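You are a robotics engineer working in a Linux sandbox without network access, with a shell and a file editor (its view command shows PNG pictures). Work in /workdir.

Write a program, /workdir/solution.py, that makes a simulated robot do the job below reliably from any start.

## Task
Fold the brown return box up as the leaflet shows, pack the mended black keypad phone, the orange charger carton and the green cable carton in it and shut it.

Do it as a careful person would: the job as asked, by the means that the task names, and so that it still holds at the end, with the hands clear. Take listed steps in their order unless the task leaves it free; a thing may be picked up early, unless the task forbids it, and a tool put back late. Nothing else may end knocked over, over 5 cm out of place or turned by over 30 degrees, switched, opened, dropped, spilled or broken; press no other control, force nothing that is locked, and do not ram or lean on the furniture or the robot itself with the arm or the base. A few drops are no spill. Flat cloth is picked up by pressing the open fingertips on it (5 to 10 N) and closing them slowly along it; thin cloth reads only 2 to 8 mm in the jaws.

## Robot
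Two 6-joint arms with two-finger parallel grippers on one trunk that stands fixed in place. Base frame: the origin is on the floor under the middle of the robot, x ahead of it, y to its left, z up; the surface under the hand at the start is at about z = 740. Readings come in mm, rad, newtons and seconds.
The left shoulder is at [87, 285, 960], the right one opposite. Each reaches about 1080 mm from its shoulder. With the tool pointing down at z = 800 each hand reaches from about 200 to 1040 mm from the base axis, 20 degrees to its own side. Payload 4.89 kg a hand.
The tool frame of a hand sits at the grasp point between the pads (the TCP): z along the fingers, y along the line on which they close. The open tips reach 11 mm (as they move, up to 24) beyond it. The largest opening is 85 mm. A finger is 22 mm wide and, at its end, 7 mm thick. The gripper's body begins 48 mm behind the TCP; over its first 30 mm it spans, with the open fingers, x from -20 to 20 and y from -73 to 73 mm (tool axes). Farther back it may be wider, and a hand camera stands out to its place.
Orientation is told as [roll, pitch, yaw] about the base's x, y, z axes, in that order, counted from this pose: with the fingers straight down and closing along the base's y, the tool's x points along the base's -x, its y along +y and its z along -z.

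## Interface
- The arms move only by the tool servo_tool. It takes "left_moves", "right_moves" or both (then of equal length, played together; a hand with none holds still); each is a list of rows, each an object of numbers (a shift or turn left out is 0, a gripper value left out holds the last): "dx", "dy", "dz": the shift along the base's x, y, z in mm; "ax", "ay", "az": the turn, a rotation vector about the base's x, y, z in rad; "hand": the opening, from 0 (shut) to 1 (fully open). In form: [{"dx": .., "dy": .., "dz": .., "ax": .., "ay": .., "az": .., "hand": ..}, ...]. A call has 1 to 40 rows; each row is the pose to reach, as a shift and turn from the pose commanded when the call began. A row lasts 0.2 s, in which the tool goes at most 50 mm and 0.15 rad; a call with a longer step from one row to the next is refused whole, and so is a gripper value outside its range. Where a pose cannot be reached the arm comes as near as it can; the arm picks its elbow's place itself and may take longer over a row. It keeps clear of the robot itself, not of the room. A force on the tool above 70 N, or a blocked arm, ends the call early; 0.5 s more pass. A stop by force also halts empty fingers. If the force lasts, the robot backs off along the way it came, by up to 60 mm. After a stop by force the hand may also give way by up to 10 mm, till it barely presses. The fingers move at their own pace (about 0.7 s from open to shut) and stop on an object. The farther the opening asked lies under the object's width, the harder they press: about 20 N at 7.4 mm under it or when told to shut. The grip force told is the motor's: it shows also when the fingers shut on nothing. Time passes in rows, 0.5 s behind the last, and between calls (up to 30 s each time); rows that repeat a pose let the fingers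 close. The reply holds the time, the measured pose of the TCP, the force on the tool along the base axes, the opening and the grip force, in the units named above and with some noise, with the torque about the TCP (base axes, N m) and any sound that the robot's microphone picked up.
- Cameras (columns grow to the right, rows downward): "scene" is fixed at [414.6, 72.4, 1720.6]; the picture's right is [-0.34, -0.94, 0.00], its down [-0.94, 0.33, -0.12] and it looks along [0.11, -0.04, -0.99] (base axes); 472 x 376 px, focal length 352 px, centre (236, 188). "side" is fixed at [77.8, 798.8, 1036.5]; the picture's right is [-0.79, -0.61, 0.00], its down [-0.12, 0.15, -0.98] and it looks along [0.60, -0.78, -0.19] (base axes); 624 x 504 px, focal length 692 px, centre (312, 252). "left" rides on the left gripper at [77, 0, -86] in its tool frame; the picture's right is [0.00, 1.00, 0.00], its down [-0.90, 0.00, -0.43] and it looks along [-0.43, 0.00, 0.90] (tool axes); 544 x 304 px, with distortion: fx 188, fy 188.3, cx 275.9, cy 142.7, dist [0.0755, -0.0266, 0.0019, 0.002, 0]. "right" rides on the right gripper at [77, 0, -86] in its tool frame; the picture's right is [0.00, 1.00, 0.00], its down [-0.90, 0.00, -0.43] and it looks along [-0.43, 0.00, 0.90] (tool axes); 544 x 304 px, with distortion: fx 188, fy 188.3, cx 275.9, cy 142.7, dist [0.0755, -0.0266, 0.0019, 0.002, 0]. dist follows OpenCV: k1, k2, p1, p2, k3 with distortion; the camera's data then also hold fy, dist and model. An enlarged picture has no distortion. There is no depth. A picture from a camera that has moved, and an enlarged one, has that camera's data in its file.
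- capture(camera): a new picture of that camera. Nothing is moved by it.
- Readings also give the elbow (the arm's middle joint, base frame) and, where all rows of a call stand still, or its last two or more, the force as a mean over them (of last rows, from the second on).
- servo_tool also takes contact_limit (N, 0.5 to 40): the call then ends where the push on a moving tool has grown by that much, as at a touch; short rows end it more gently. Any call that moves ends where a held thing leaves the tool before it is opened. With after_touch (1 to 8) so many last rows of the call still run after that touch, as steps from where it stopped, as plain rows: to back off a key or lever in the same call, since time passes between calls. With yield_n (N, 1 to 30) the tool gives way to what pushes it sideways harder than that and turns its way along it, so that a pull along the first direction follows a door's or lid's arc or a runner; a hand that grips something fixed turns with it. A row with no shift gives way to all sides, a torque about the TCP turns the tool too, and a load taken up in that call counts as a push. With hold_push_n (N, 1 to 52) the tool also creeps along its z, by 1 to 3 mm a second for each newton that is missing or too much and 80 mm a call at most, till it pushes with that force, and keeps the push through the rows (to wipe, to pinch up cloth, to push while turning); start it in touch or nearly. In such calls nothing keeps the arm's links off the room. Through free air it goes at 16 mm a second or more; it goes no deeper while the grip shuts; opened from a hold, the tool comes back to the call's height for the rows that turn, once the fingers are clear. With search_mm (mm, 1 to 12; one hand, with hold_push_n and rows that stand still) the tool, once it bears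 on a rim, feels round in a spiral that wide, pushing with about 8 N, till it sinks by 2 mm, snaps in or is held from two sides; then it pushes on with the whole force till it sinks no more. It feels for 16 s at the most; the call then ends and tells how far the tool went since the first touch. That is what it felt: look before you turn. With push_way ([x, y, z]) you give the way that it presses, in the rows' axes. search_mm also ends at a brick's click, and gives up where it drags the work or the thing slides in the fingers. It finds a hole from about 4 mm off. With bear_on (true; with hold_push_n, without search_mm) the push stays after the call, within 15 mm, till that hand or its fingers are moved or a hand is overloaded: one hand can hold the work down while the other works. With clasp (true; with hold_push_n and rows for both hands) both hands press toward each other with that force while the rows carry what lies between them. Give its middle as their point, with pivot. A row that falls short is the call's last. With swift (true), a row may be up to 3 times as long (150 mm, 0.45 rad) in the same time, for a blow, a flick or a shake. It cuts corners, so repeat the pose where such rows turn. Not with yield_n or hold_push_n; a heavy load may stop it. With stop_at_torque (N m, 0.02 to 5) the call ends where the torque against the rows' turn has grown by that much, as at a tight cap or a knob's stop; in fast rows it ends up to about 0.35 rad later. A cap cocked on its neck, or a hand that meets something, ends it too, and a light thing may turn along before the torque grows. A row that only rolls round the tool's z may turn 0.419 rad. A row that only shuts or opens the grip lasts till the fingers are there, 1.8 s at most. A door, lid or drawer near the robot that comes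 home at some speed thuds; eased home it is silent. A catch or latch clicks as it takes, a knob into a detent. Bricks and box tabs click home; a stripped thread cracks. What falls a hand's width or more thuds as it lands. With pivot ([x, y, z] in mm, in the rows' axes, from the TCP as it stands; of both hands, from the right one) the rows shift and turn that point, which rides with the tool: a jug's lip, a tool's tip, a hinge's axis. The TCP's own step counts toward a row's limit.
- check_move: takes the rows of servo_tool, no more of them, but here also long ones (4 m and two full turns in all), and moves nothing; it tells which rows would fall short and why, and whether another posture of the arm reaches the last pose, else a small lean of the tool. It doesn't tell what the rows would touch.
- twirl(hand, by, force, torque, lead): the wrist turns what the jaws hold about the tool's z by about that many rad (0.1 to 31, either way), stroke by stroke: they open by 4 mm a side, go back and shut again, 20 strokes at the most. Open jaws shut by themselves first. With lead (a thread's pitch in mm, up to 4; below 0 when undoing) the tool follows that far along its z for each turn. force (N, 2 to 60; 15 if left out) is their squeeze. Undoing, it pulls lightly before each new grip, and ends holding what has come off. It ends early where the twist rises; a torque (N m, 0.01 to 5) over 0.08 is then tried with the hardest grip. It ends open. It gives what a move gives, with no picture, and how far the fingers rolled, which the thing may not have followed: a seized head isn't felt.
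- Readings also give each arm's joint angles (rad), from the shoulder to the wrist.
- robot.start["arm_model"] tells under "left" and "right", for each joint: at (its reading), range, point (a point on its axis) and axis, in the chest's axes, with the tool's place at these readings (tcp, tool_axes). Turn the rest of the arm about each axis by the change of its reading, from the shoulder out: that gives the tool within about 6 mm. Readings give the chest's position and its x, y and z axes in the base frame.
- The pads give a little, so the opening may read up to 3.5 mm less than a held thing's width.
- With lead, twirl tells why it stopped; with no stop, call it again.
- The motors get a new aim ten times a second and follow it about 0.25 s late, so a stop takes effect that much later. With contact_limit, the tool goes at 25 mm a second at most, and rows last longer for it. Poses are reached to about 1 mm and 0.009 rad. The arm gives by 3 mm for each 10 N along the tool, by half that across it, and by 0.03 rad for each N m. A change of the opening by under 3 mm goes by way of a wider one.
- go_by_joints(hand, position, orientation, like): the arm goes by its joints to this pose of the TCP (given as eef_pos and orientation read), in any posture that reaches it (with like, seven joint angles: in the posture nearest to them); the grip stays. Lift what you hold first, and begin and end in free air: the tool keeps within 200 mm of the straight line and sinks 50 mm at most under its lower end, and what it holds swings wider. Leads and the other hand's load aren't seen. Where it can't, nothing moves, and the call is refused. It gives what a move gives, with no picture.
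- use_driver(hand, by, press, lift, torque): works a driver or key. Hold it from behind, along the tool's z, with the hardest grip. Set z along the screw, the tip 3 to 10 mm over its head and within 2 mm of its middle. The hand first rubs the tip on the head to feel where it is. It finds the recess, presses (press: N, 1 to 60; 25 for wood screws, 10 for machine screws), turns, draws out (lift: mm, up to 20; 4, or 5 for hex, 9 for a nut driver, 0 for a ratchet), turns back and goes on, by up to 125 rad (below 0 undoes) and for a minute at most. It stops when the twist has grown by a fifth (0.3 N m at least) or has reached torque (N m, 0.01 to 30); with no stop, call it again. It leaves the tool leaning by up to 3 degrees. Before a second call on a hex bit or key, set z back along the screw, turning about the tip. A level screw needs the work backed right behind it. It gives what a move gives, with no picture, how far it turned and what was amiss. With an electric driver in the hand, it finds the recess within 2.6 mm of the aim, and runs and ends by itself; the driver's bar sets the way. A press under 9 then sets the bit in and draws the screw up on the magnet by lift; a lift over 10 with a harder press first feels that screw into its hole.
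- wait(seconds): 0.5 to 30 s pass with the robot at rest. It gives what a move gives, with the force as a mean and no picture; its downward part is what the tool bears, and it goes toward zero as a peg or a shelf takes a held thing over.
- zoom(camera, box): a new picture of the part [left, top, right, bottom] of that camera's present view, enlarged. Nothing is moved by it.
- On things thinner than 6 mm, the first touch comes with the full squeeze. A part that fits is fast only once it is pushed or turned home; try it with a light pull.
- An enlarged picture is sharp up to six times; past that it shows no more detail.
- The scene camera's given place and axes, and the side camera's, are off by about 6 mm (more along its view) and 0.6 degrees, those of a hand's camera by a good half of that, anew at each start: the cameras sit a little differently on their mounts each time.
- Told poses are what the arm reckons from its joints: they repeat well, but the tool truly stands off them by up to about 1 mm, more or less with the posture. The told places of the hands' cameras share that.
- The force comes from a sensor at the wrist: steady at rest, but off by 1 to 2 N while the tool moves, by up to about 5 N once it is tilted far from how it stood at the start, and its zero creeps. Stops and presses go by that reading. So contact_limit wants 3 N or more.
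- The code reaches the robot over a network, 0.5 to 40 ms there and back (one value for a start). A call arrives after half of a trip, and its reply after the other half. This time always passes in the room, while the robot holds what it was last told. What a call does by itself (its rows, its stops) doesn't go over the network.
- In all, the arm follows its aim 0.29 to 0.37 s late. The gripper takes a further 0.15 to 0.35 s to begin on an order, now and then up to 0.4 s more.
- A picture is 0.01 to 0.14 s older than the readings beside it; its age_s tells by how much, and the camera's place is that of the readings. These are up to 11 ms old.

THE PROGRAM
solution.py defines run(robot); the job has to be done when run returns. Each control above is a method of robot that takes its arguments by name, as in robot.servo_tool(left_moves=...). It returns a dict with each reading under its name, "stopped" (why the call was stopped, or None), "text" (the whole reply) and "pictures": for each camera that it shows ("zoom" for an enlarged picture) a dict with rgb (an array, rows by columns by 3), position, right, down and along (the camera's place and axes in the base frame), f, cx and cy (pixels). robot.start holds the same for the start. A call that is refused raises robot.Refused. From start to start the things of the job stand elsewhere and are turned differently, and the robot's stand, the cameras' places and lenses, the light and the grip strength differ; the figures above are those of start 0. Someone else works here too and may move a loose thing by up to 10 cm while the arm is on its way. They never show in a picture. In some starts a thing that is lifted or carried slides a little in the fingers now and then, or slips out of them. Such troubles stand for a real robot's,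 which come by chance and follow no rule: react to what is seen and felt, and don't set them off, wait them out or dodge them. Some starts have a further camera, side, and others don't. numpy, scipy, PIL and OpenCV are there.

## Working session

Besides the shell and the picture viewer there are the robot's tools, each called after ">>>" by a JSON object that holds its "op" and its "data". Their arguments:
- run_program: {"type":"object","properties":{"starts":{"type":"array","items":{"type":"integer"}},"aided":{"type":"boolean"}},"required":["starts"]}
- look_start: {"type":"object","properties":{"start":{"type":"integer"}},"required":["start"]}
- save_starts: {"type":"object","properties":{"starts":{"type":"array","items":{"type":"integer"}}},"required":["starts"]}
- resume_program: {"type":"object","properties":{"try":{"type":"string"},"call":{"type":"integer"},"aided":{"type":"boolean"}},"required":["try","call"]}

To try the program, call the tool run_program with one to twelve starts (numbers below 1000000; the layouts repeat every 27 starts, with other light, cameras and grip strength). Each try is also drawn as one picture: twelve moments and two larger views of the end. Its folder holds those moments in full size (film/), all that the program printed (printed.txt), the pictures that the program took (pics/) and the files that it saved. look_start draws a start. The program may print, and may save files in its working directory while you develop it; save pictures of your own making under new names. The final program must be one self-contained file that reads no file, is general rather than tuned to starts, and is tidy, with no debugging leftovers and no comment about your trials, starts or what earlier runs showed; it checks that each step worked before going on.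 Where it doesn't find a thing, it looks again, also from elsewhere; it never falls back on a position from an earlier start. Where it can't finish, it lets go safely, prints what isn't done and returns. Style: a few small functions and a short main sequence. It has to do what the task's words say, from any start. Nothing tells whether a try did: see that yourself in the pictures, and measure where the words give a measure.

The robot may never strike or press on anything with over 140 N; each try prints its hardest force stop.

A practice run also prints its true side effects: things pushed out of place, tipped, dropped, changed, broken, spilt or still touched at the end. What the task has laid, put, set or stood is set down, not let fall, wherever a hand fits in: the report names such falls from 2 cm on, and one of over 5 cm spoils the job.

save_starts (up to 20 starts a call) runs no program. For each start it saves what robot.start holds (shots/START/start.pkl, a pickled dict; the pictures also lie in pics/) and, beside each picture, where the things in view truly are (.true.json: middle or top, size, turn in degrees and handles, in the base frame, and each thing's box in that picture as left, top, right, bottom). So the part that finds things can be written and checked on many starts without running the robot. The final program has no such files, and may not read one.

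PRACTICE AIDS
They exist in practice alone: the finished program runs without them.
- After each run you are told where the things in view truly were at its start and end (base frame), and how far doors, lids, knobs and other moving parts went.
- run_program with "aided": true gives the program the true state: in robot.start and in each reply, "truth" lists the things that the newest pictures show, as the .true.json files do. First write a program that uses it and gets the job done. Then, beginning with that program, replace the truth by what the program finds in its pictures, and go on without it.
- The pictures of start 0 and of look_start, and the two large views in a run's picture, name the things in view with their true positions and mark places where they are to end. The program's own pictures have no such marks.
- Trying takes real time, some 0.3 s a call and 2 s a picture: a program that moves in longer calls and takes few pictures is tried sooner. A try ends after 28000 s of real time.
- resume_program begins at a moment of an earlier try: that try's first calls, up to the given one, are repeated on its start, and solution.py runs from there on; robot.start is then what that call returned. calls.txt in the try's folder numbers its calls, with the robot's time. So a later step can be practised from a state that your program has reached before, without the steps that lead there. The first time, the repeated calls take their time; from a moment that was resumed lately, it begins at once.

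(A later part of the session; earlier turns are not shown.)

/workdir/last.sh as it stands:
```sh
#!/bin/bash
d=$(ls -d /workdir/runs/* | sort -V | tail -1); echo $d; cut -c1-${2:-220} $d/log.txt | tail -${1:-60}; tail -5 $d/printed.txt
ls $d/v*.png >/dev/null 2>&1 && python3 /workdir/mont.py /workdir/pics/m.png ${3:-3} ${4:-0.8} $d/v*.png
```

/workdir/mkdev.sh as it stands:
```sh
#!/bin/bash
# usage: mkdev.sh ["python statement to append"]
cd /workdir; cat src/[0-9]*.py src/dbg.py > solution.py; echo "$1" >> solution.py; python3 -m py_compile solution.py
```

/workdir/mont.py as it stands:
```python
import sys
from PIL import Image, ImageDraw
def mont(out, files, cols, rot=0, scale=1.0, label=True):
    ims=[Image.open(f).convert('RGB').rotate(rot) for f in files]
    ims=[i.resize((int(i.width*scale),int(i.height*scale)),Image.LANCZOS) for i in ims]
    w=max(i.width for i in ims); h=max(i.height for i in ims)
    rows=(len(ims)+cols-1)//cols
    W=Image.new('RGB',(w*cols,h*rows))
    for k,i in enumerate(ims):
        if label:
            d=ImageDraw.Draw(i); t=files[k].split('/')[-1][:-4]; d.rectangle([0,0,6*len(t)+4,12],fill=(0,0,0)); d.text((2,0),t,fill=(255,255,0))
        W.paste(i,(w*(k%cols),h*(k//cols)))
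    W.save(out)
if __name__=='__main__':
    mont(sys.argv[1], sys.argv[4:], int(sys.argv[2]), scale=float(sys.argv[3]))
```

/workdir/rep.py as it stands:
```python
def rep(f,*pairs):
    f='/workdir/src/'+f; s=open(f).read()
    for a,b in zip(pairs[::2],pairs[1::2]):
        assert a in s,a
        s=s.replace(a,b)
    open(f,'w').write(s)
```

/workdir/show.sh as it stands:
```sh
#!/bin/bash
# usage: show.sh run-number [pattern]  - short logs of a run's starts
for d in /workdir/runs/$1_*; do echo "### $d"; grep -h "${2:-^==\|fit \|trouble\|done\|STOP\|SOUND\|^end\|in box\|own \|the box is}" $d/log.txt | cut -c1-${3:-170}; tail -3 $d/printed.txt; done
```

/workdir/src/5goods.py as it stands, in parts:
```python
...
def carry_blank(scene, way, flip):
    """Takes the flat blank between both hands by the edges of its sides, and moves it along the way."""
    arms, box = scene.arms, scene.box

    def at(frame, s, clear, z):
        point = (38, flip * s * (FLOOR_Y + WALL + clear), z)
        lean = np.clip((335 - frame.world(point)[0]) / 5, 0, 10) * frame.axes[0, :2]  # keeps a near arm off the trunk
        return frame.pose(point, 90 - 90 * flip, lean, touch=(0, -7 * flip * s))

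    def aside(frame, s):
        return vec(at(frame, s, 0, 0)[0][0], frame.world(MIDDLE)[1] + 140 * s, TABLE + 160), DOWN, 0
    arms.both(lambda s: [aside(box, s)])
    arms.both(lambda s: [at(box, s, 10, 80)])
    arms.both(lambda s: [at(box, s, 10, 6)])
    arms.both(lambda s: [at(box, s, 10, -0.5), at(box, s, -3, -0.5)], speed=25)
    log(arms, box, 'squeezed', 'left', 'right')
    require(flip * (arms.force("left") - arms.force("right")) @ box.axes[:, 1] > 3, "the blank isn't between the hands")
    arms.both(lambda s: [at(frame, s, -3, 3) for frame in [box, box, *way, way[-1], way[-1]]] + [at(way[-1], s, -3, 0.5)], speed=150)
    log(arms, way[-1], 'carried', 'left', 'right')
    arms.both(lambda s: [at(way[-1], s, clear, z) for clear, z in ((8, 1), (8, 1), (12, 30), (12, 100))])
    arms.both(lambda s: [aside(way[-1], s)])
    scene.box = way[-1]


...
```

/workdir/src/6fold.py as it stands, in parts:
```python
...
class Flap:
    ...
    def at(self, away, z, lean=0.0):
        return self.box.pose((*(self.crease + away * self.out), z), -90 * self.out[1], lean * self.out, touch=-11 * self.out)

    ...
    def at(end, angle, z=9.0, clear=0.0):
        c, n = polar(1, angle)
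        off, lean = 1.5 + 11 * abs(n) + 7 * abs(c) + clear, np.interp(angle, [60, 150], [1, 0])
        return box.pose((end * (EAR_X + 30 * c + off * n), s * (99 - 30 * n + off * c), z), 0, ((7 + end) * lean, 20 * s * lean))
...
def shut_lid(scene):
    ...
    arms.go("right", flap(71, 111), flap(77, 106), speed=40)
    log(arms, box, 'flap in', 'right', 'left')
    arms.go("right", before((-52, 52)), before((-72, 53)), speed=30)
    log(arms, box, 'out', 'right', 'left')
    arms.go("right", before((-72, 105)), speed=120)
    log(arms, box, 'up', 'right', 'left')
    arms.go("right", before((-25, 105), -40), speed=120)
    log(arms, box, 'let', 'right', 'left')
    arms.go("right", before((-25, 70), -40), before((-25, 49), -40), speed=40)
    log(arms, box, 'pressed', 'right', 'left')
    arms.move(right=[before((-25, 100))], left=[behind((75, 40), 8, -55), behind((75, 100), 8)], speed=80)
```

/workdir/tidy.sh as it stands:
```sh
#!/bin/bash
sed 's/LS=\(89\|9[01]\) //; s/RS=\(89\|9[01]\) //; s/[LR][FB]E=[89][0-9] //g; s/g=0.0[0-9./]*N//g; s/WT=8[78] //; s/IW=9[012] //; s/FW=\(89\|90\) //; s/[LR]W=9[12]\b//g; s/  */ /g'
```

```bash
cd /workdir && ./last.sh 40 220 | ./tidy.sh
```

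```text
/workdir/runs/050_start3
== 14 shut the lid call 0 t 511 real 0
#3 t521 lid45: r e=[ 0.1 -0.2 5.6] F=[-2.2 -2.4 15.4] l e=[ 0.1 0. -0. ] F=[1.6 0.9 0.4] | [-0.3 -0.1] 0 0 BW=90 LID=44 FL=60 
#5 t523 lid66: r e=[-0.5 -0.1 -0.3] F=[-0.7 -0.3 0.2] l e=[-0.2 0.2 0.4] F=[ 1.2 -0.6 1. ] | [-6.3 1. ] 1 0 BW=90 LID=64 FL=60 
#7 t528 backed: r e=[-0.6 -0.2 0.3] F=[-1.3 -0.6 2.1] l e=[-0.1 -0.3 -0.1] F=[-0.3 0.1 -0.5] | [-5.3 1. ] 1 0 BW=89 LID=67 FL=67 
#8 t529 flap bent: r e=[-1.9 -0.3 -0.1] F=[-4.4 0.7 2.7] l e=[ 1.5 0.4 -0.3] F=[ 2.6 0.1 -1.1] | [-4.3 1. ] 2 0 BW=85 LID=73 FL=103 
#9 t530 flap in: r e=[-0.7 -0.6 0.4] F=[-3. -0.4 2.3] l e=[ 0.7 0.4 -0.2] F=[ 1.9 -0. -0.6] | [-4.3 1. ] 2 0 BW=86 LID=82 FL=101 
#10 t532 out: r e=[-0.4 -0.7 -0.7] F=[ 0.3 -0.4 1.2] l e=[ 0.3 0.4 -0.2] F=[-1.1 0.3 0. ] | [-5.3 1. ] 1 0 BW=86 LID=81 FL=93 
#11 t533 up: r e=[-0.1 -0.5 0.4] F=[ 0.1 -0.1 0.3] l e=[ 0.3 0.4 -0.2] F=[-0.6 0. -0.1] | [-5.3 1. ] 1 0 BW=86 LID=81 FL=93 
#12 t534 let: r e=[-0.4 -0.4 -0.3] F=[-0.8 0. 0.7] l e=[ 0.2 0.4 -0.1] F=[-0.8 0.6 0.3] | [-5.3 1. ] 1 0 BW=86 LID=81 FL=93 
#13 t537 pressed: r e=[-0.6 -0.1 0.4] F=[ 0.2 -0. 1.5] l e=[ 0.3 0.5 -0.1] F=[-0.6 0.1 -0.1] | [-5.3 1. ] 1 0 BW=87 LID=94 FL=85 LW=90 RW=90
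 fit 0.96 [453.3 138.4] 2.3 err [ 0.2 -0.6] 0.3 tilt 0 BW=88(87) FL=90(85) LW=90(90) LID=91(94) RW=88(90)
done
end: calls 18 t 542.8 real 99
```

View /workdir/runs/050_start3/film.png

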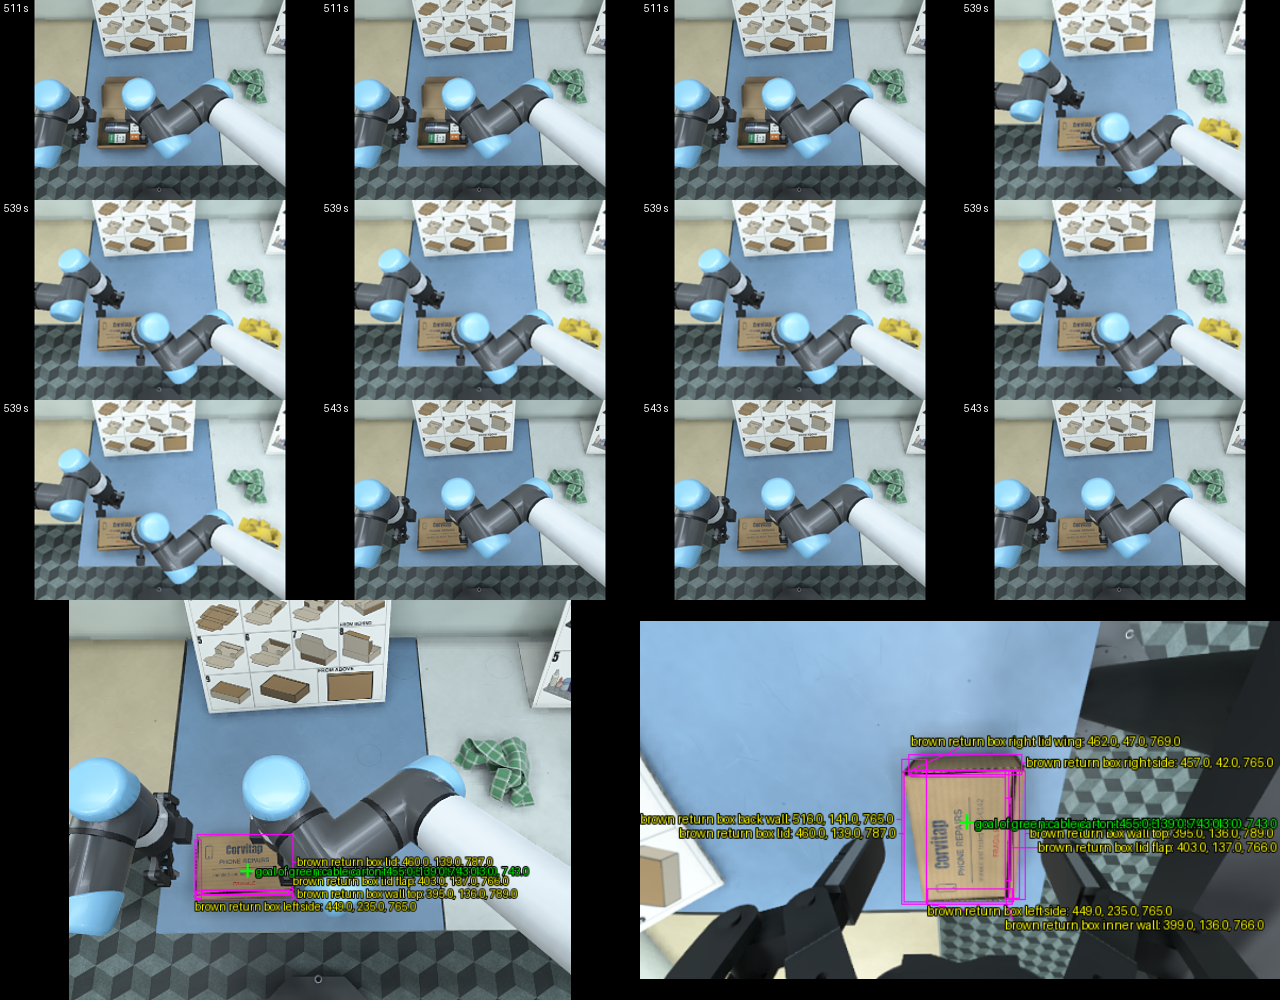

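```bash
cd /workdir && python3 - <<'E'
from rep import rep
rep('6fold.py','before((-25, 49), -40), speed=40','before((-25, 50), -40), speed=40')
rep('5goods.py','at(box, s, -3, -0.5)','at(box, s, -4.5, -0.5)','at(frame, s, -3, 3) for','at(frame, s, -4.5, 3) for','at(way[-1], s, -3, 0.5)','at(way[-1], s, -4.5, 0.5)')
E
./mkdev.sh ""
```

```text
(no output)
```

>>> {"op": "run_program", "data": {"starts": [19,24,8,9], "aided": true}}

```text
start 19: the program ran to its end; ended at 98 s after 76 calls; force stops 3, the hardest at 70 N; side effects: none; picture: runs/051_start19/film.png
truly, at the start (base frame, mm): brown return box middle [334.0, 181.0, 741.0], turned -86.0 degrees; mended black keypad phone middle [463.0, -78.0, 748.0], turned -87.0 degrees; brown return box inside top [336.0, 181.0, 743.0], turned -86.0 degrees; orange charger carton middle [356.0, -49.0, 752.0], turned -34.0 degrees; green cable carton middle [575.0, -94.0, 749.0], turned 37.0 degrees; green bench cloth middle [524.0, -326.0, 765.0], its own corners [[444.0, -311.0, 755.0], [441.0, -386.0, 745.0], [488.0, -369.0, 767.0], [549.0, -216.0, 741.0]], 22% lying open; box folding leaflet middle [799.0, 136.0, 873.0], turned -90.0 degrees; brown return box lid flap middle [574.0, 200.0, 741.0], turned to 0.0 degrees (shut 90.0, open 0.0); brown return box left lid wing middle [493.0, 303.0, 741.0], turned to 0.0 degrees (shut 90.0, open 0.0); brown return box lid middle [499.0, 194.0, 741.0], turned to -0.0 degrees (shut 90.0, open 0.0); small white spray middle [468.0, -505.0, 798.0], turned -90.0 degrees; brown return box left back ear middle [409.0, 307.0, 741.0], turned to 0.0 degrees (shut 90.0, open 0.0); brown return box back wall middle [419.0, 188.0, 741.0], turned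 to -0.0 degrees (shut 90.0, open 0.0); brown return box right lid wing middle [510.0, 85.0, 741.0], turned to 0.0 degrees (shut 90.0, open 0.0); caddy leaflet middle [782.0, -630.0, 873.0], turned -90.0 degrees; yellow polishing cloth middle [303.0, -322.0, 760.0], its own corners [[377.0, -271.0, 741.0], [360.0, -364.0, 743.0], [238.0, -398.0, 741.0], [324.0, -259.0, 750.0]], 24% lying open
truly, at the end (base frame, mm): brown return box middle [415.0, 222.0, 741.0], turned -90.0 degrees; mended black keypad phone middle [463.0, -78.0, 748.0], turned -87.0 degrees; brown return box inside top [417.0, 222.0, 743.0], turned -90.0 degrees; orange charger carton middle [356.0, -49.0, 752.0], turned -34.0 degrees; green cable carton middle [575.0, -94.0, 749.0], turned 37.0 degrees; brown return box right side middle [415.0, 126.0, 765.0], turned to 89.8 degrees (shut 90.0, open 0.0); brown return box right back ear middle [494.0, 110.0, 765.0], turned to -37.0 degrees (shut 90.0, open 0.0); brown return box right front ear middle [334.0, 108.0, 765.0], turned to -37.0 degrees (shut 90.0, open 0.0); brown return box left side middle [416.0, 343.0, 742.0], turned to 1.0 degrees (shut 90.0, open 0.0); brown return box left back ear middle [500.0, 342.0, 742.0], turned to 0.1 degrees (shut 90.0, open 0.0); brown return box left front ear middle [328.0, 343.0, 742.0], turned to -0.0 degrees (shut 90.0, open 0.0); brown return box front wall middle [330.0, 223.0, 742.0], turned to 0.0 degrees (shut 90.0, open 0.0); brown return box back wall middle [501.0, 222.0, 741.0], turned to 0.0 degrees (shut 90.0, open 0.0); brown return box wall top middle [303.0, 223.0, 742.0], turned to 0.0 degrees (shut 90.0, open 0.0); brown return box right lid wing middle [583.0, 113.0, 742.0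], turned to 0.1 degrees (shut 90.0, open 0.0); brown return box left lid wing middle [584.0, 331.0, 742.0], turned to -0.0 degrees (shut 90.0, open 0.0)
truly, parts that move: brown return box lid flap turns from 90 (shut) to 0 (open) degrees: 0 at the start, 0 to 0 on the way, 0 at the end; brown return box left lid wing turns from 90 (shut) to 0 (open) degrees: 0 at the start, 0 to 0 on the way, -0 at the end; brown return box lid turns from 90 (shut) to 0 (open) degrees: -0 at the start, -0.1 to 0.4 on the way, -0 at the end; brown return box left back ear turns from 90 (shut) to 0 (open) degrees: 0 at the start, 0 to 0.1 on the way, 0.1 at the end; brown return box back wall turns from 90 (shut) to 0 (open) degrees: -0 at the start, -0 to 0.2 on the way, 0 at the end; brown return box right lid wing turns from 90 (shut) to 0 (open) degrees: 0 at the start, 0 to 0.1 on the way, 0.1 at the end; brown return box left side turns from 90 (shut) to 0 (open) degrees: 0 at the start, 0 to 1.1 on the way, 1 at the end; brown return box right back ear turns from 90 (shut) to 0 (open) degrees: 0 at the start, -71.3 to 0.1 on the way, -37 at the end

start 24: the program ran to its end; ended at 557 s after 334 calls; force stops 0; side effects: none; picture: runs/051_start24/film.png
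truly, at the start (base frame, mm): brown return box middle [524.0, 34.0, 741.0], turned -95.0 degrees; mended black keypad phone middle [507.0, -213.0, 748.0], turned -139.0 degrees; brown return box inside top [525.0, 34.0, 743.0], turned -95.0 degrees; orange charger carton middle [645.0, -195.0, 752.0], turned 56.0 degrees; green cable carton middle [777.0, -201.0, 749.0], turned -100.0 degrees; brown return box left side middle [535.0, 153.0, 741.0], turned to 0.0 degrees (shut 90.0, open 0.0); brown return box left back ear middle [619.0, 145.0, 741.0], turned to 0.0 degrees (shut 90.0, open 0.0); brown return box back wall middle [609.0, 26.0, 741.0], turned to -0.0 degrees (shut 90.0, open 0.0); brown return box left front ear middle [448.0, 161.0, 741.0], turned to -0.0 degrees (shut 90.0, open 0.0); yellow polishing cloth middle [503.0, -472.0, 760.0], its own corners [[578.0, -421.0, 741.0], [560.0, -513.0, 743.0], [438.0, -547.0, 741.0], [525.0, -409.0, 750.0]], 24% lying open; brown return box front wall middle [439.0, 41.0, 741.0], turned to -0.0 degrees (shut 90.0, open 0.0); brown return box left lid wing middle [701.0, 127.0, 741.0], turned to 0.0 degrees (shut 90.0, open 0.0); brown return box wall top middle [412.0, 44.0, 741.0], turned to -0.0 degrees (shut 90.0, open 0.0); brown return box lid middle [688.0, 19.0, 741.0], turned to -0.0 degrees (shut 90.0, open 0.0); brown return box inner wall middle [386.0, 46.0, 741.0], turned to -0.0 degrees (shut 90.0, open 0.0); green bench cloth middle [724.0, -476.0, 765.0], its own corners [[644.0, -461.0, 755.0], [642.0, -536.0, 745.0], [688.0, -518.0, 767.0], [749.0, -366.0, 741.0]], 22% lying open
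truly, at the end (base frame, mm): brown return box middle [497.0, 86.0, 741.0], turned -91.0 degrees; mended black keypad phone middle [521.0, 114.0, 751.0], turned 0.0 degrees; brown return box inside top [499.0, 86.0, 743.0], turned -91.0 degrees; orange charger carton middle [500.0, 34.0, 755.0], turned 90.0 degrees; green cable carton middle [474.0, 110.0, 752.0], turned -180.0 degrees; brown return box right lid wing middle [501.0, -6.0, 770.0], turned to 91.0 degrees (shut 90.0, open 0.0); brown return box left lid wing middle [503.0, 177.0, 770.0], turned to 91.3 degrees (shut 90.0, open 0.0); brown return box right side middle [496.0, -11.0, 765.0], turned to 90.4 degrees (shut 90.0, open 0.0); brown return box left side middle [498.0, 182.0, 765.0], turned to 90.3 degrees (shut 90.0, open 0.0); brown return box lid middle [504.0, 85.0, 787.0], turned to 94.1 degrees (shut 90.0, open 0.0); brown return box right back ear middle [555.0, 15.0, 765.0], turned to 89.4 degrees (shut 90.0, open 0.0); brown return box left back ear middle [556.0, 155.0, 765.0], turned to 89.4 degrees (shut 90.0, open 0.0); brown return box left front ear middle [439.0, 153.0, 765.0], turned to 89.6 degrees (shut 90.0, open 0.0); brown return box right front ear middle [438.0, 19.0, 765.0], turned to 89.6 degrees (shut 90.0, open 0.0); brown return box wall top middle [438.0, 86.0, 789.0], turned to 87.3 degrees (shut 90.0, open 0.0); brown return box lid flap middle [447.0, 86.0, 766.0], turned to 85.6 degrees (shut 90.0, open 0.0)
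truly, parts that move: brown return box left side turns from 90 (shut) to 0 (open) degrees: 0 at the start, -0.2 to 159.6 on the way, 90.3 at the end; brown return box left back ear turns from 90 (shut) to 0 (open) degrees: 0 at the start, -74.2 to 169.2 on the way, 89.4 at the end; brown return box back wall turns from 90 (shut) to 0 (open) degrees: -0 at the start, -0.1 to 90.6 on the way, 87.4 at the end; brown return box left front ear turns from 90 (shut) to 0 (open) degrees: -0 at the start, -74.3 to 163.7 on the way, 89.6 at the end; brown return box front wall turns from 90 (shut) to 0 (open) degrees: -0 at the start, -0 to 90.6 on the way, 89.4 at the end; brown return box left lid wing turns from 90 (shut) to 0 (open) degrees: 0 at the start, 0 to 161.5 on the way, 91.3 at the end; brown return box wall top turns from 90 (shut) to 0 (open) degrees: -0 at the start, -0 to 98.5 on the way, 87.3 at the end; brown return box lid turns from 90 (shut) to 0 (open) degrees: -0 at the start, -0.1 to 94.3 on the way, 94.1 at the end

start 8: the program ran to its end; ended at 560 s after 335 calls; force stops 0; side effects: none; picture: runs/051_start8/film.png
truly, at the start (base frame, mm): brown return box middle [627.0, 10.0, 741.0], turned -156.0 degrees; mended black keypad phone middle [471.0, -195.0, 748.0], turned -172.0 degrees; brown return box inside top [627.0, 9.0, 743.0], turned -156.0 degrees; orange charger carton middle [565.0, -313.0, 752.0], turned -147.0 degrees; green cable carton middle [684.0, -317.0, 749.0], turned 14.0 degrees; brown return box front wall middle [592.0, 89.0, 741.0], turned to -0.0 degrees (shut 90.0, open 0.0); brown return box wall top middle [582.0, 113.0, 741.0], turned to -0.0 degrees (shut 90.0, open 0.0); brown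 return box inner wall middle [571.0, 137.0, 741.0], turned to -0.0 degrees (shut 90.0, open 0.0); brown return box left front ear middle [701.0, 139.0, 741.0], turned to -0.0 degrees (shut 90.0, open 0.0); brown return box right front ear middle [482.0, 42.0, 741.0], turned to -0.0 degrees (shut 90.0, open 0.0); brown return box left side middle [737.0, 59.0, 741.0], turned to 0.0 degrees (shut 90.0, open 0.0); yellow polishing cloth middle [503.0, -522.0, 760.0], its own corners [[578.0, -471.0, 741.0], [560.0, -563.0, 743.0], [438.0, -597.0, 741.0], [525.0, -459.0, 750.0]], 24% lying open; brown return box right side middle [516.0, -38.0, 741.0], turned to 0.0 degrees (shut 90.0, open 0.0); brown return box back wall middle [661.0, -68.0, 741.0], turned to -0.0 degrees (shut 90.0, open 0.0); brown return box left back ear middle [770.0, -19.0, 741.0], turned to 0.0 degrees (shut 90.0, open 0.0); brown return box right lid wing middle [594.0, -187.0, 741.0], turned to 0.0 degrees (shut 90.0, open 0.0)
truly, at the end (base frame, mm): brown return box middle [375.0, 18.0, 741.0], turned -75.0 degrees; mended black keypad phone middle [394.0, 59.0, 751.0], turned 14.0 degrees; brown return box inside top [376.0, 19.0, 743.0], turned -75.0 degrees; orange charger carton middle [393.0, -27.0, 755.0], turned -75.0 degrees; green cable carton middle [346.0, 40.0, 752.0], turned 16.0 degrees; brown return box left lid wing middle [422.0, 127.0, 837.0], turned to 88.9 degrees (shut 90.0, open 0.0); brown return box right lid wing middle [472.0, -54.0, 837.0], turned to 78.7 degrees (shut 90.0, open 0.0); brown return box lid flap middle [446.0, 38.0, 900.0], turned to 60.3 degrees (shut 90.0, open 0.0); brown return box lid middle [463.0, 43.0, 834.0], turned to 40.9 degrees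 (shut 90.0, open 0.0); brown return box right side middle [401.0, -74.0, 765.0], turned to 90.2 degrees (shut 90.0, open 0.0); brown return box right back ear middle [450.0, -33.0, 765.0], turned to 89.2 degrees (shut 90.0, open 0.0); brown return box left back ear middle [413.0, 101.0, 765.0], turned to 89.2 degrees (shut 90.0, open 0.0); brown return box right front ear middle [336.0, -62.0, 765.0], turned to 89.6 degrees (shut 90.0, open 0.0); brown return box left side middle [349.0, 111.0, 765.0], turned to 90.3 degrees (shut 90.0, open 0.0); brown return box wall top middle [318.0, 3.0, 789.0], turned to 88.6 degrees (shut 90.0, open 0.0); brown return box inner wall middle [322.0, 4.0, 766.0], turned to 90.6 degrees (shut 90.0, open 0.0)
truly, parts that move: brown return box front wall turns from 90 (shut) to 0 (open) degrees: -0 at the start, -0 to 90.6 on the way, 89.4 at the end; brown return box wall top turns from 90 (shut) to 0 (open) degrees: -0 at the start, -0 to 98.4 on the way, 88.6 at the end; brown return box inner wall turns from 90 (shut) to 0 (open) degrees: -0 at the start, -0.1 to 108.2 on the way, 90.6 at the end; brown return box left front ear turns from 90 (shut) to 0 (open) degrees: -0 at the start, -71.9 to 164.8 on the way, 89.6 at the end; brown return box right front ear turns from 90 (shut) to 0 (open) degrees: -0 at the start, -73.1 to 164.2 on the way, 89.6 at the end; brown return box left side turns from 90 (shut) to 0 (open) degrees: 0 at the start, 0 to 158.8 on the way, 90.3 at the end; brown return box right side turns from 90 (shut) to 0 (open) degrees: 0 at the start, 0 to 159.2 on the way, 90.2 at the end; brown return box back wall turns from 90 (shut) to 0 (open) degrees: -0 at the start, -0.2 to 90.5 on the way, 49.6 at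 the end

start 9: the program ran to its end; ended at 529 s after 309 calls; force stops 0; side effects: none; picture: runs/051_start9/film.png
truly, at the start (base frame, mm): brown return box middle [362.0, 128.0, 741.0], turned -88.0 degrees; mended black keypad phone middle [484.0, -225.0, 748.0], turned 99.0 degrees; brown return box inside top [364.0, 128.0, 743.0], turned -88.0 degrees; orange charger carton middle [487.0, -133.0, 752.0], turned -128.0 degrees; green cable carton middle [303.0, -111.0, 749.0], turned -8.0 degrees; brown return box lid middle [527.0, 133.0, 741.0], turned to -0.0 degrees (shut 90.0, open 0.0); brown return box lid flap middle [603.0, 135.0, 741.0], turned to 0.0 degrees (shut 90.0, open 0.0); brown return box back wall middle [447.0, 130.0, 741.0], turned to -0.0 degrees (shut 90.0, open 0.0); brown return box left lid wing middle [526.0, 242.0, 741.0], turned to 0.0 degrees (shut 90.0, open 0.0); brown return box right lid wing middle [533.0, 24.0, 741.0], turned to 0.0 degrees (shut 90.0, open 0.0); box folding leaflet middle [791.0, 12.0, 873.0], turned -88.0 degrees; brown return box left back ear middle [443.0, 250.0, 741.0], turned to 0.0 degrees (shut 90.0, open 0.0); green bench cloth middle [524.0, -426.0, 765.0], its own corners [[444.0, -411.0, 755.0], [441.0, -486.0, 745.0], [488.0, -469.0, 767.0], [549.0, -316.0, 741.0]], 22% lying open; brown return box right back ear middle [450.0, 10.0, 741.0], turned to 0.0 degrees (shut 90.0, open 0.0); brown return box left side middle [358.0, 248.0, 741.0], turned to 0.0 degrees (shut 90.0, open 0.0); brown return box right side middle [366.0, 7.0, 741.0], turned to 0.0 degrees (shut 90.0, open 0.0)
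truly, at the end (base frame, mm): brown return box middle [371.0, 136.0, 741.0], turned -90.0 degrees; mended black keypad phone middle [397.0, 166.0, 751.0], turned -180.0 degrees; brown return box inside top [373.0, 136.0, 743.0], turned -90.0 degrees; orange charger carton middle [376.0, 85.0, 755.0], turned -91.0 degrees; green cable carton middle [349.0, 161.0, 752.0], turned -1.0 degrees; brown return box right lid wing middle [376.0, 45.0, 770.0], turned to 91.6 degrees (shut 90.0, open 0.0); brown return box left lid wing middle [376.0, 228.0, 770.0], turned to 90.6 degrees (shut 90.0, open 0.0); brown return box right side middle [371.0, 40.0, 765.0], turned to 90.3 degrees (shut 90.0, open 0.0); brown return box left side middle [372.0, 233.0, 765.0], turned to 90.2 degrees (shut 90.0, open 0.0); brown return box lid middle [379.0, 136.0, 787.0], turned to 94.1 degrees (shut 90.0, open 0.0); brown return box right back ear middle [430.0, 66.0, 765.0], turned to 89.4 degrees (shut 90.0, open 0.0); brown return box left back ear middle [430.0, 206.0, 765.0], turned to 89.4 degrees (shut 90.0, open 0.0); brown return box right front ear middle [313.0, 69.0, 765.0], turned to 89.6 degrees (shut 90.0, open 0.0); brown return box left front ear middle [313.0, 203.0, 765.0], turned to 89.6 degrees (shut 90.0, open 0.0); brown return box wall top middle [313.0, 136.0, 789.0], turned to 87.5 degrees (shut 90.0, open 0.0); brown return box lid flap middle [321.0, 136.0, 766.0], turned to 85.5 degrees (shut 90.0, open 0.0)
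truly, parts that move: brown return box lid turns from 90 (shut) to 0 (open) degrees: -0 at the start, -0.2 to 94.1 on the way, 94.1 at the end; brown return box lid flap turns from 90 (shut) to 0 (open) degrees: 0 at the start, 0 to 118.2 on the way, 85.5 at the end; brown return box back wall turns from 90 (shut) to 0 (open) degrees: -0 at the start, -0.1 to 90.5 on the way, 87.4 at the end; brown return box left lid wing turns from 90 (shut) to 0 (open) degrees: 0 at the start, 0 to 160 on the way, 90.6 at the end; brown return box right lid wing turns from 90 (shut) to 0 (open) degrees: 0 at the start, 0 to 161.9 on the way, 91.6 at the end; brown return box left back ear turns from 90 (shut) to 0 (open) degrees: 0 at the start, -72.7 to 171 on the way, 89.4 at the end; brown return box right back ear turns from 90 (shut) to 0 (open) degrees: 0 at the start, -73 to 170.7 on the way, 89.4 at the end; brown return box left side turns from 90 (shut) to 0 (open) degrees: 0 at the start, 0 to 159.1 on the way, 90.2 at the end
```

```bash
cd /workdir; cut -c1-230 runs/051_start19/log.txt | ./tidy.sh; echo; ./show.sh 051 '^==\|trouble\|done\|STOP\|^end\|the box is\|carried\|squeezed' 150 | ./tidy.sh | awk '/start19/{skip=1} /start24|start8|start9/{skip=0} !skip'
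```

```text
 fit 0.98 [336. 183.] 4.0 err [2.1 1.9] 0.0 tilt 0 
 fit 0.98 [334.7 181.6] 4.5 err [0.7 0.5] 0.5 tilt 0 
 phone [463.5 -77.3] 3 own 0.46 thing 0.73 share 0.73 err [0.5 0.7] -0
 charger carton [357.7 -48.8] 56 own 0.34 thing 0.95 share 0.72 err [1.7 0.2] -0
 cable carton [575. -94.8] -52 own 0.29 thing 0.91 share 0.70 err [ 0. -0.8] 1
#24 t29 squeezed: l e=[0.1 2. 0.3] F=[-0.5 9. 0.4] r e=[ 0.1 -2.8 0.4] F=[-0.1 -7.9 1.1] | [-0.7 -0.5] 0 0 
#25 t31 carried: l e=[0.2 2. 0.4] F=[0.4 8.2 0.7] r e=[ 0.1 -2.6 -0.2] F=[-0.5 -8.5 0.6] | [0. 0.] 0 0 LS=1
 fit 0.98 [413.4 220.3] -0.1 err [0.4 0.3] -0.1 tilt 0 
== 0 fold the right side call 31 t 38 real 87
#33 t42 hold: l e=[ 0. 0.1 11.7] F=[-5.6 -1.7 39.8] | [-0.4 -0.3] 0 0 LS=1
#37 t46 edge low=-0.6 reach=-4.0 push=13.6: r e=[-0.1 -4. 1. ] F=[ 0.5 -13.2 3.6] | [-0.4 -0.3] 0 0 LS=1
#38 t50 lifted: r e=[-0.3 -2.3 2.6] F=[-0.8 -9.1 5.8] | [-0.4 -0.3] 0 0 LS=1 RS=53
#41 t55 over 155: r e=[-0.6 -2.1 5.5] F=[ -2. -10.4 12.1] | [-0.4 -0.3] 0 0 LS=1 RS=146 RFE=-24 RBE=-24
#42 t56 over 165: r e=[-0.2 -2.1 8. ] F=[ -3.3 -10.1 15.8] | [-0.4 -0.3] 0 0 LS=1 RS=152 RFE=-46 RBE=-46
 fit 0.98 [413.8 220.8] -0.1 err [ 0.8 -0.2] -0.1 tilt 0 RBE=-36(-37) RFE=-36(-37) RS=90(90)
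== 1 fold the left side call 49 t 66 real 157
#51 t71 hold: r e=[ 0. 0.5 11.7] F=[-5.3 -2.2 24.8] | [0.2 0.2] 0 0 LS=1 RFE=-37 RBE=-37
 STOP stopped in row 3 (left hand): the force on the tool passed its limit at 70 N (the readings are from after the stop); the commanded pose is now the measured one
trouble: stopped in row 3 (left hand): the force on the tool passed its limit at 70 N (the readings are from after the stop); the commanded pose is now the measured one
 fit 0.98 [414.3 221.3] -0.1 err [0.3 0.3] -0.1 tilt 0 LBE=0(0) LFE=0(-0) LS=0(1)
#60 t81 hold: r e=[ 1. 0.8 11.7] F=[-3.1 -3.6 27.7] | [0.7 0.7] 0 0 LS=1 RFE=-37 RBE=-37
 STOP stopped in row 3 (left hand): the force on the tool passed its limit at 70 N (the readings are from after the stop); the commanded pose is now the measured one
trouble: stopped in row 3 (left hand): the force on the tool passed its limit at 70 N (the readings are from after the stop); the commanded pose is now the measured one
 fit 0.98 [414.9 221.9] -0.0 err [-0.1 -0.1] -0.0 tilt 0 LBE=0(0) LFE=0(-0) LS=0(1)
#69 t92 hold: r e=[ 0.3 0.3 11.7] F=[-5.3 -4.7 28.1] | [0.1 0.1] 0 0 LS=1 RFE=-37 RBE=-37
 STOP stopped in row 3 (left hand): the force on the tool passed its limit at 70 N (the readings are from after the stop); the commanded pose is now the measured one
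trouble: stopped in row 3 (left hand): the force on the tool passed its limit at 70 N (the readings are from after the stop); the commanded pose is now the measured one
 fit 0.98 [415.6 222.5] -0.0 err [0.6 0.5] -0.0 tilt 0 LBE=0(0) LFE=0(-0) LS=0(1)
not done: I couldn't fold the left side
end: calls 76 t 97.8 real 225

### /workdir/runs/051_start24
#24 t28 squeezed: l e=[0.2 2.1 0.7] F=[ 0.1 7. -0.6] r e=[ 0.2 -2.8 0.4] F=[-0.8 -9.8 4.4] | [ 1.3 -0.4] 0 0 
#25 t31 carried: l e=[0.3 2.1 0. ] F=[-0.2 8.8 0. ] r e=[ 0. -2.3 -0.3] F=[-0.4 -8.1 1.7] | [1. 0.] 0 0 
== 0 fold the right side call 31 t 38 real 87
== 1 fold the left side call 49 t 66 real 163
== 2 fold the left ears call 67 t 95 real 240
== 3 fold the right ears call 84 t 129 real 313
== 4 fold the front wall call 101 t 164 real 384
== 5 set the tray straight call 127 t 208 real 479
== 6 lift the lid's flap call 138 t 222 real 499
== 7 fold the back wall call 151 t 244 real 544
== 8 fold the left wing call 163 t 271 real 604
== 9 fold the right wing call 181 t 300 real 660
== 10 fold the lid's flap call 199 t 328 real 710
== 11 pack the phone call 211 t 346 real 743
== 12 pack the charger carton call 226 t 373 real 783
 STOP stopped in row 10 (right hand): the held thing left the tool; the commanded pose is now the measured one
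trouble: stopped in row 10 (right hand): the held thing left the tool; the commanded pose is now the measured one
== 13 pack the cable carton call 265 t 431 real 853
== 14 shut the lid call 280 t 457 real 887
not done: I couldn't shut the lid
end: calls 334 t 557.4 real 1058
### /workdir/runs/051_start8
#35 t51 squeezed: l e=[-0.8 2.6 0.9] F=[ 0.2 6.6 -0.6] r e=[-0.1 -2.9 0.3] F=[ 0.7 -9.9 5.5] | [ 0.9 -0.7] 0 0 
#36 t55 carried: l e=[-0.1 0.1 2.3] F=[-2.9 1.4 5.2] r e=[0. 0.2 2.1] F=[-1.7 -0.6 4.9] | [27. -3.] -25 0 
#46 t71 squeezed: l e=[-0. 2.6 0.5] F=[0.2 8.9 0. ] r e=[-0.3 -2.6 0.3] F=[ -0.8 -10. 2.7] | [ 1. -0.7] 0 0 
#47 t74 carried: l e=[-0.3 2.5 -0.2] F=[0.8 7.8 0.4] r e=[ 0.2 -2.8 -0.7] F=[-0.4 -7.7 1.6] | [1. 0.] 0 0 
== 0 fold the right side call 53 t 80 real 169
== 1 fold the left side call 71 t 107 real 231
== 2 fold the left ears call 89 t 134 real 289
== 3 fold the right ears call 106 t 168 real 354
== 4 fold the front wall call 123 t 201 real 408
== 5 set the tray straight call 148 t 242 real 486
== 6 lift the lid's flap call 159 t 256 real 506
== 7 fold the back wall call 172 t 277 real 549
== 8 fold the left wing call 184 t 303 real 601
== 9 fold the right wing call 202 t 330 real 654
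== 10 fold the lid's flap call 220 t 359 real 703
== 11 pack the phone call 232 t 379 real 735
== 12 pack the charger carton call 247 t 402 real 768
== 13 pack the cable carton call 262 t 427 real 803
== 14 shut the lid call 277 t 450 real 834
not done: I couldn't shut the lid
end: calls 335 t 560.0 real 1028
### /workdir/runs/051_start9
#24 t29 squeezed: l e=[-0.2 2. 0.2] F=[-0.7 7.1 0.5] r e=[ 0.6 -2.5 0.9] F=[ 0.2 -7.7 4.1] | [-0.6 -0.1] 0 0 
#25 t32 carried: l e=[-0.5 1.9 -0.3] F=[0.1 6.8 0.1] r e=[-0.1 -2.3 0. ] F=[-1.9 -6.8 3. ] | [-1. -1.] 0 0 
== 0 fold the right side call 31 t 38 real 89
== 1 fold the left side call 49 t 68 real 166
== 2 fold the left ears call 67 t 97 real 238
== 3 fold the right ears call 84 t 132 real 308
== 4 fold the front wall call 101 t 167 real 374
== 5 set the tray straight call 126 t 211 real 464
== 6 lift the lid's flap call 137 t 225 real 484
== 7 fold the back wall call 150 t 248 real 528
== 8 fold the left wing call 162 t 275 real 585
== 9 fold the right wing call 180 t 304 real 647
== 10 fold the lid's flap call 198 t 333 real 707
== 11 pack the phone call 210 t 352 real 738
== 12 pack the charger carton call 225 t 377 real 771
== 13 pack the cable carton call 240 t 402 real 807
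== 14 shut the lid call 255 t 426 real 837
not done: I couldn't shut the lid
end: calls 309 t 529.0 real 1003
```

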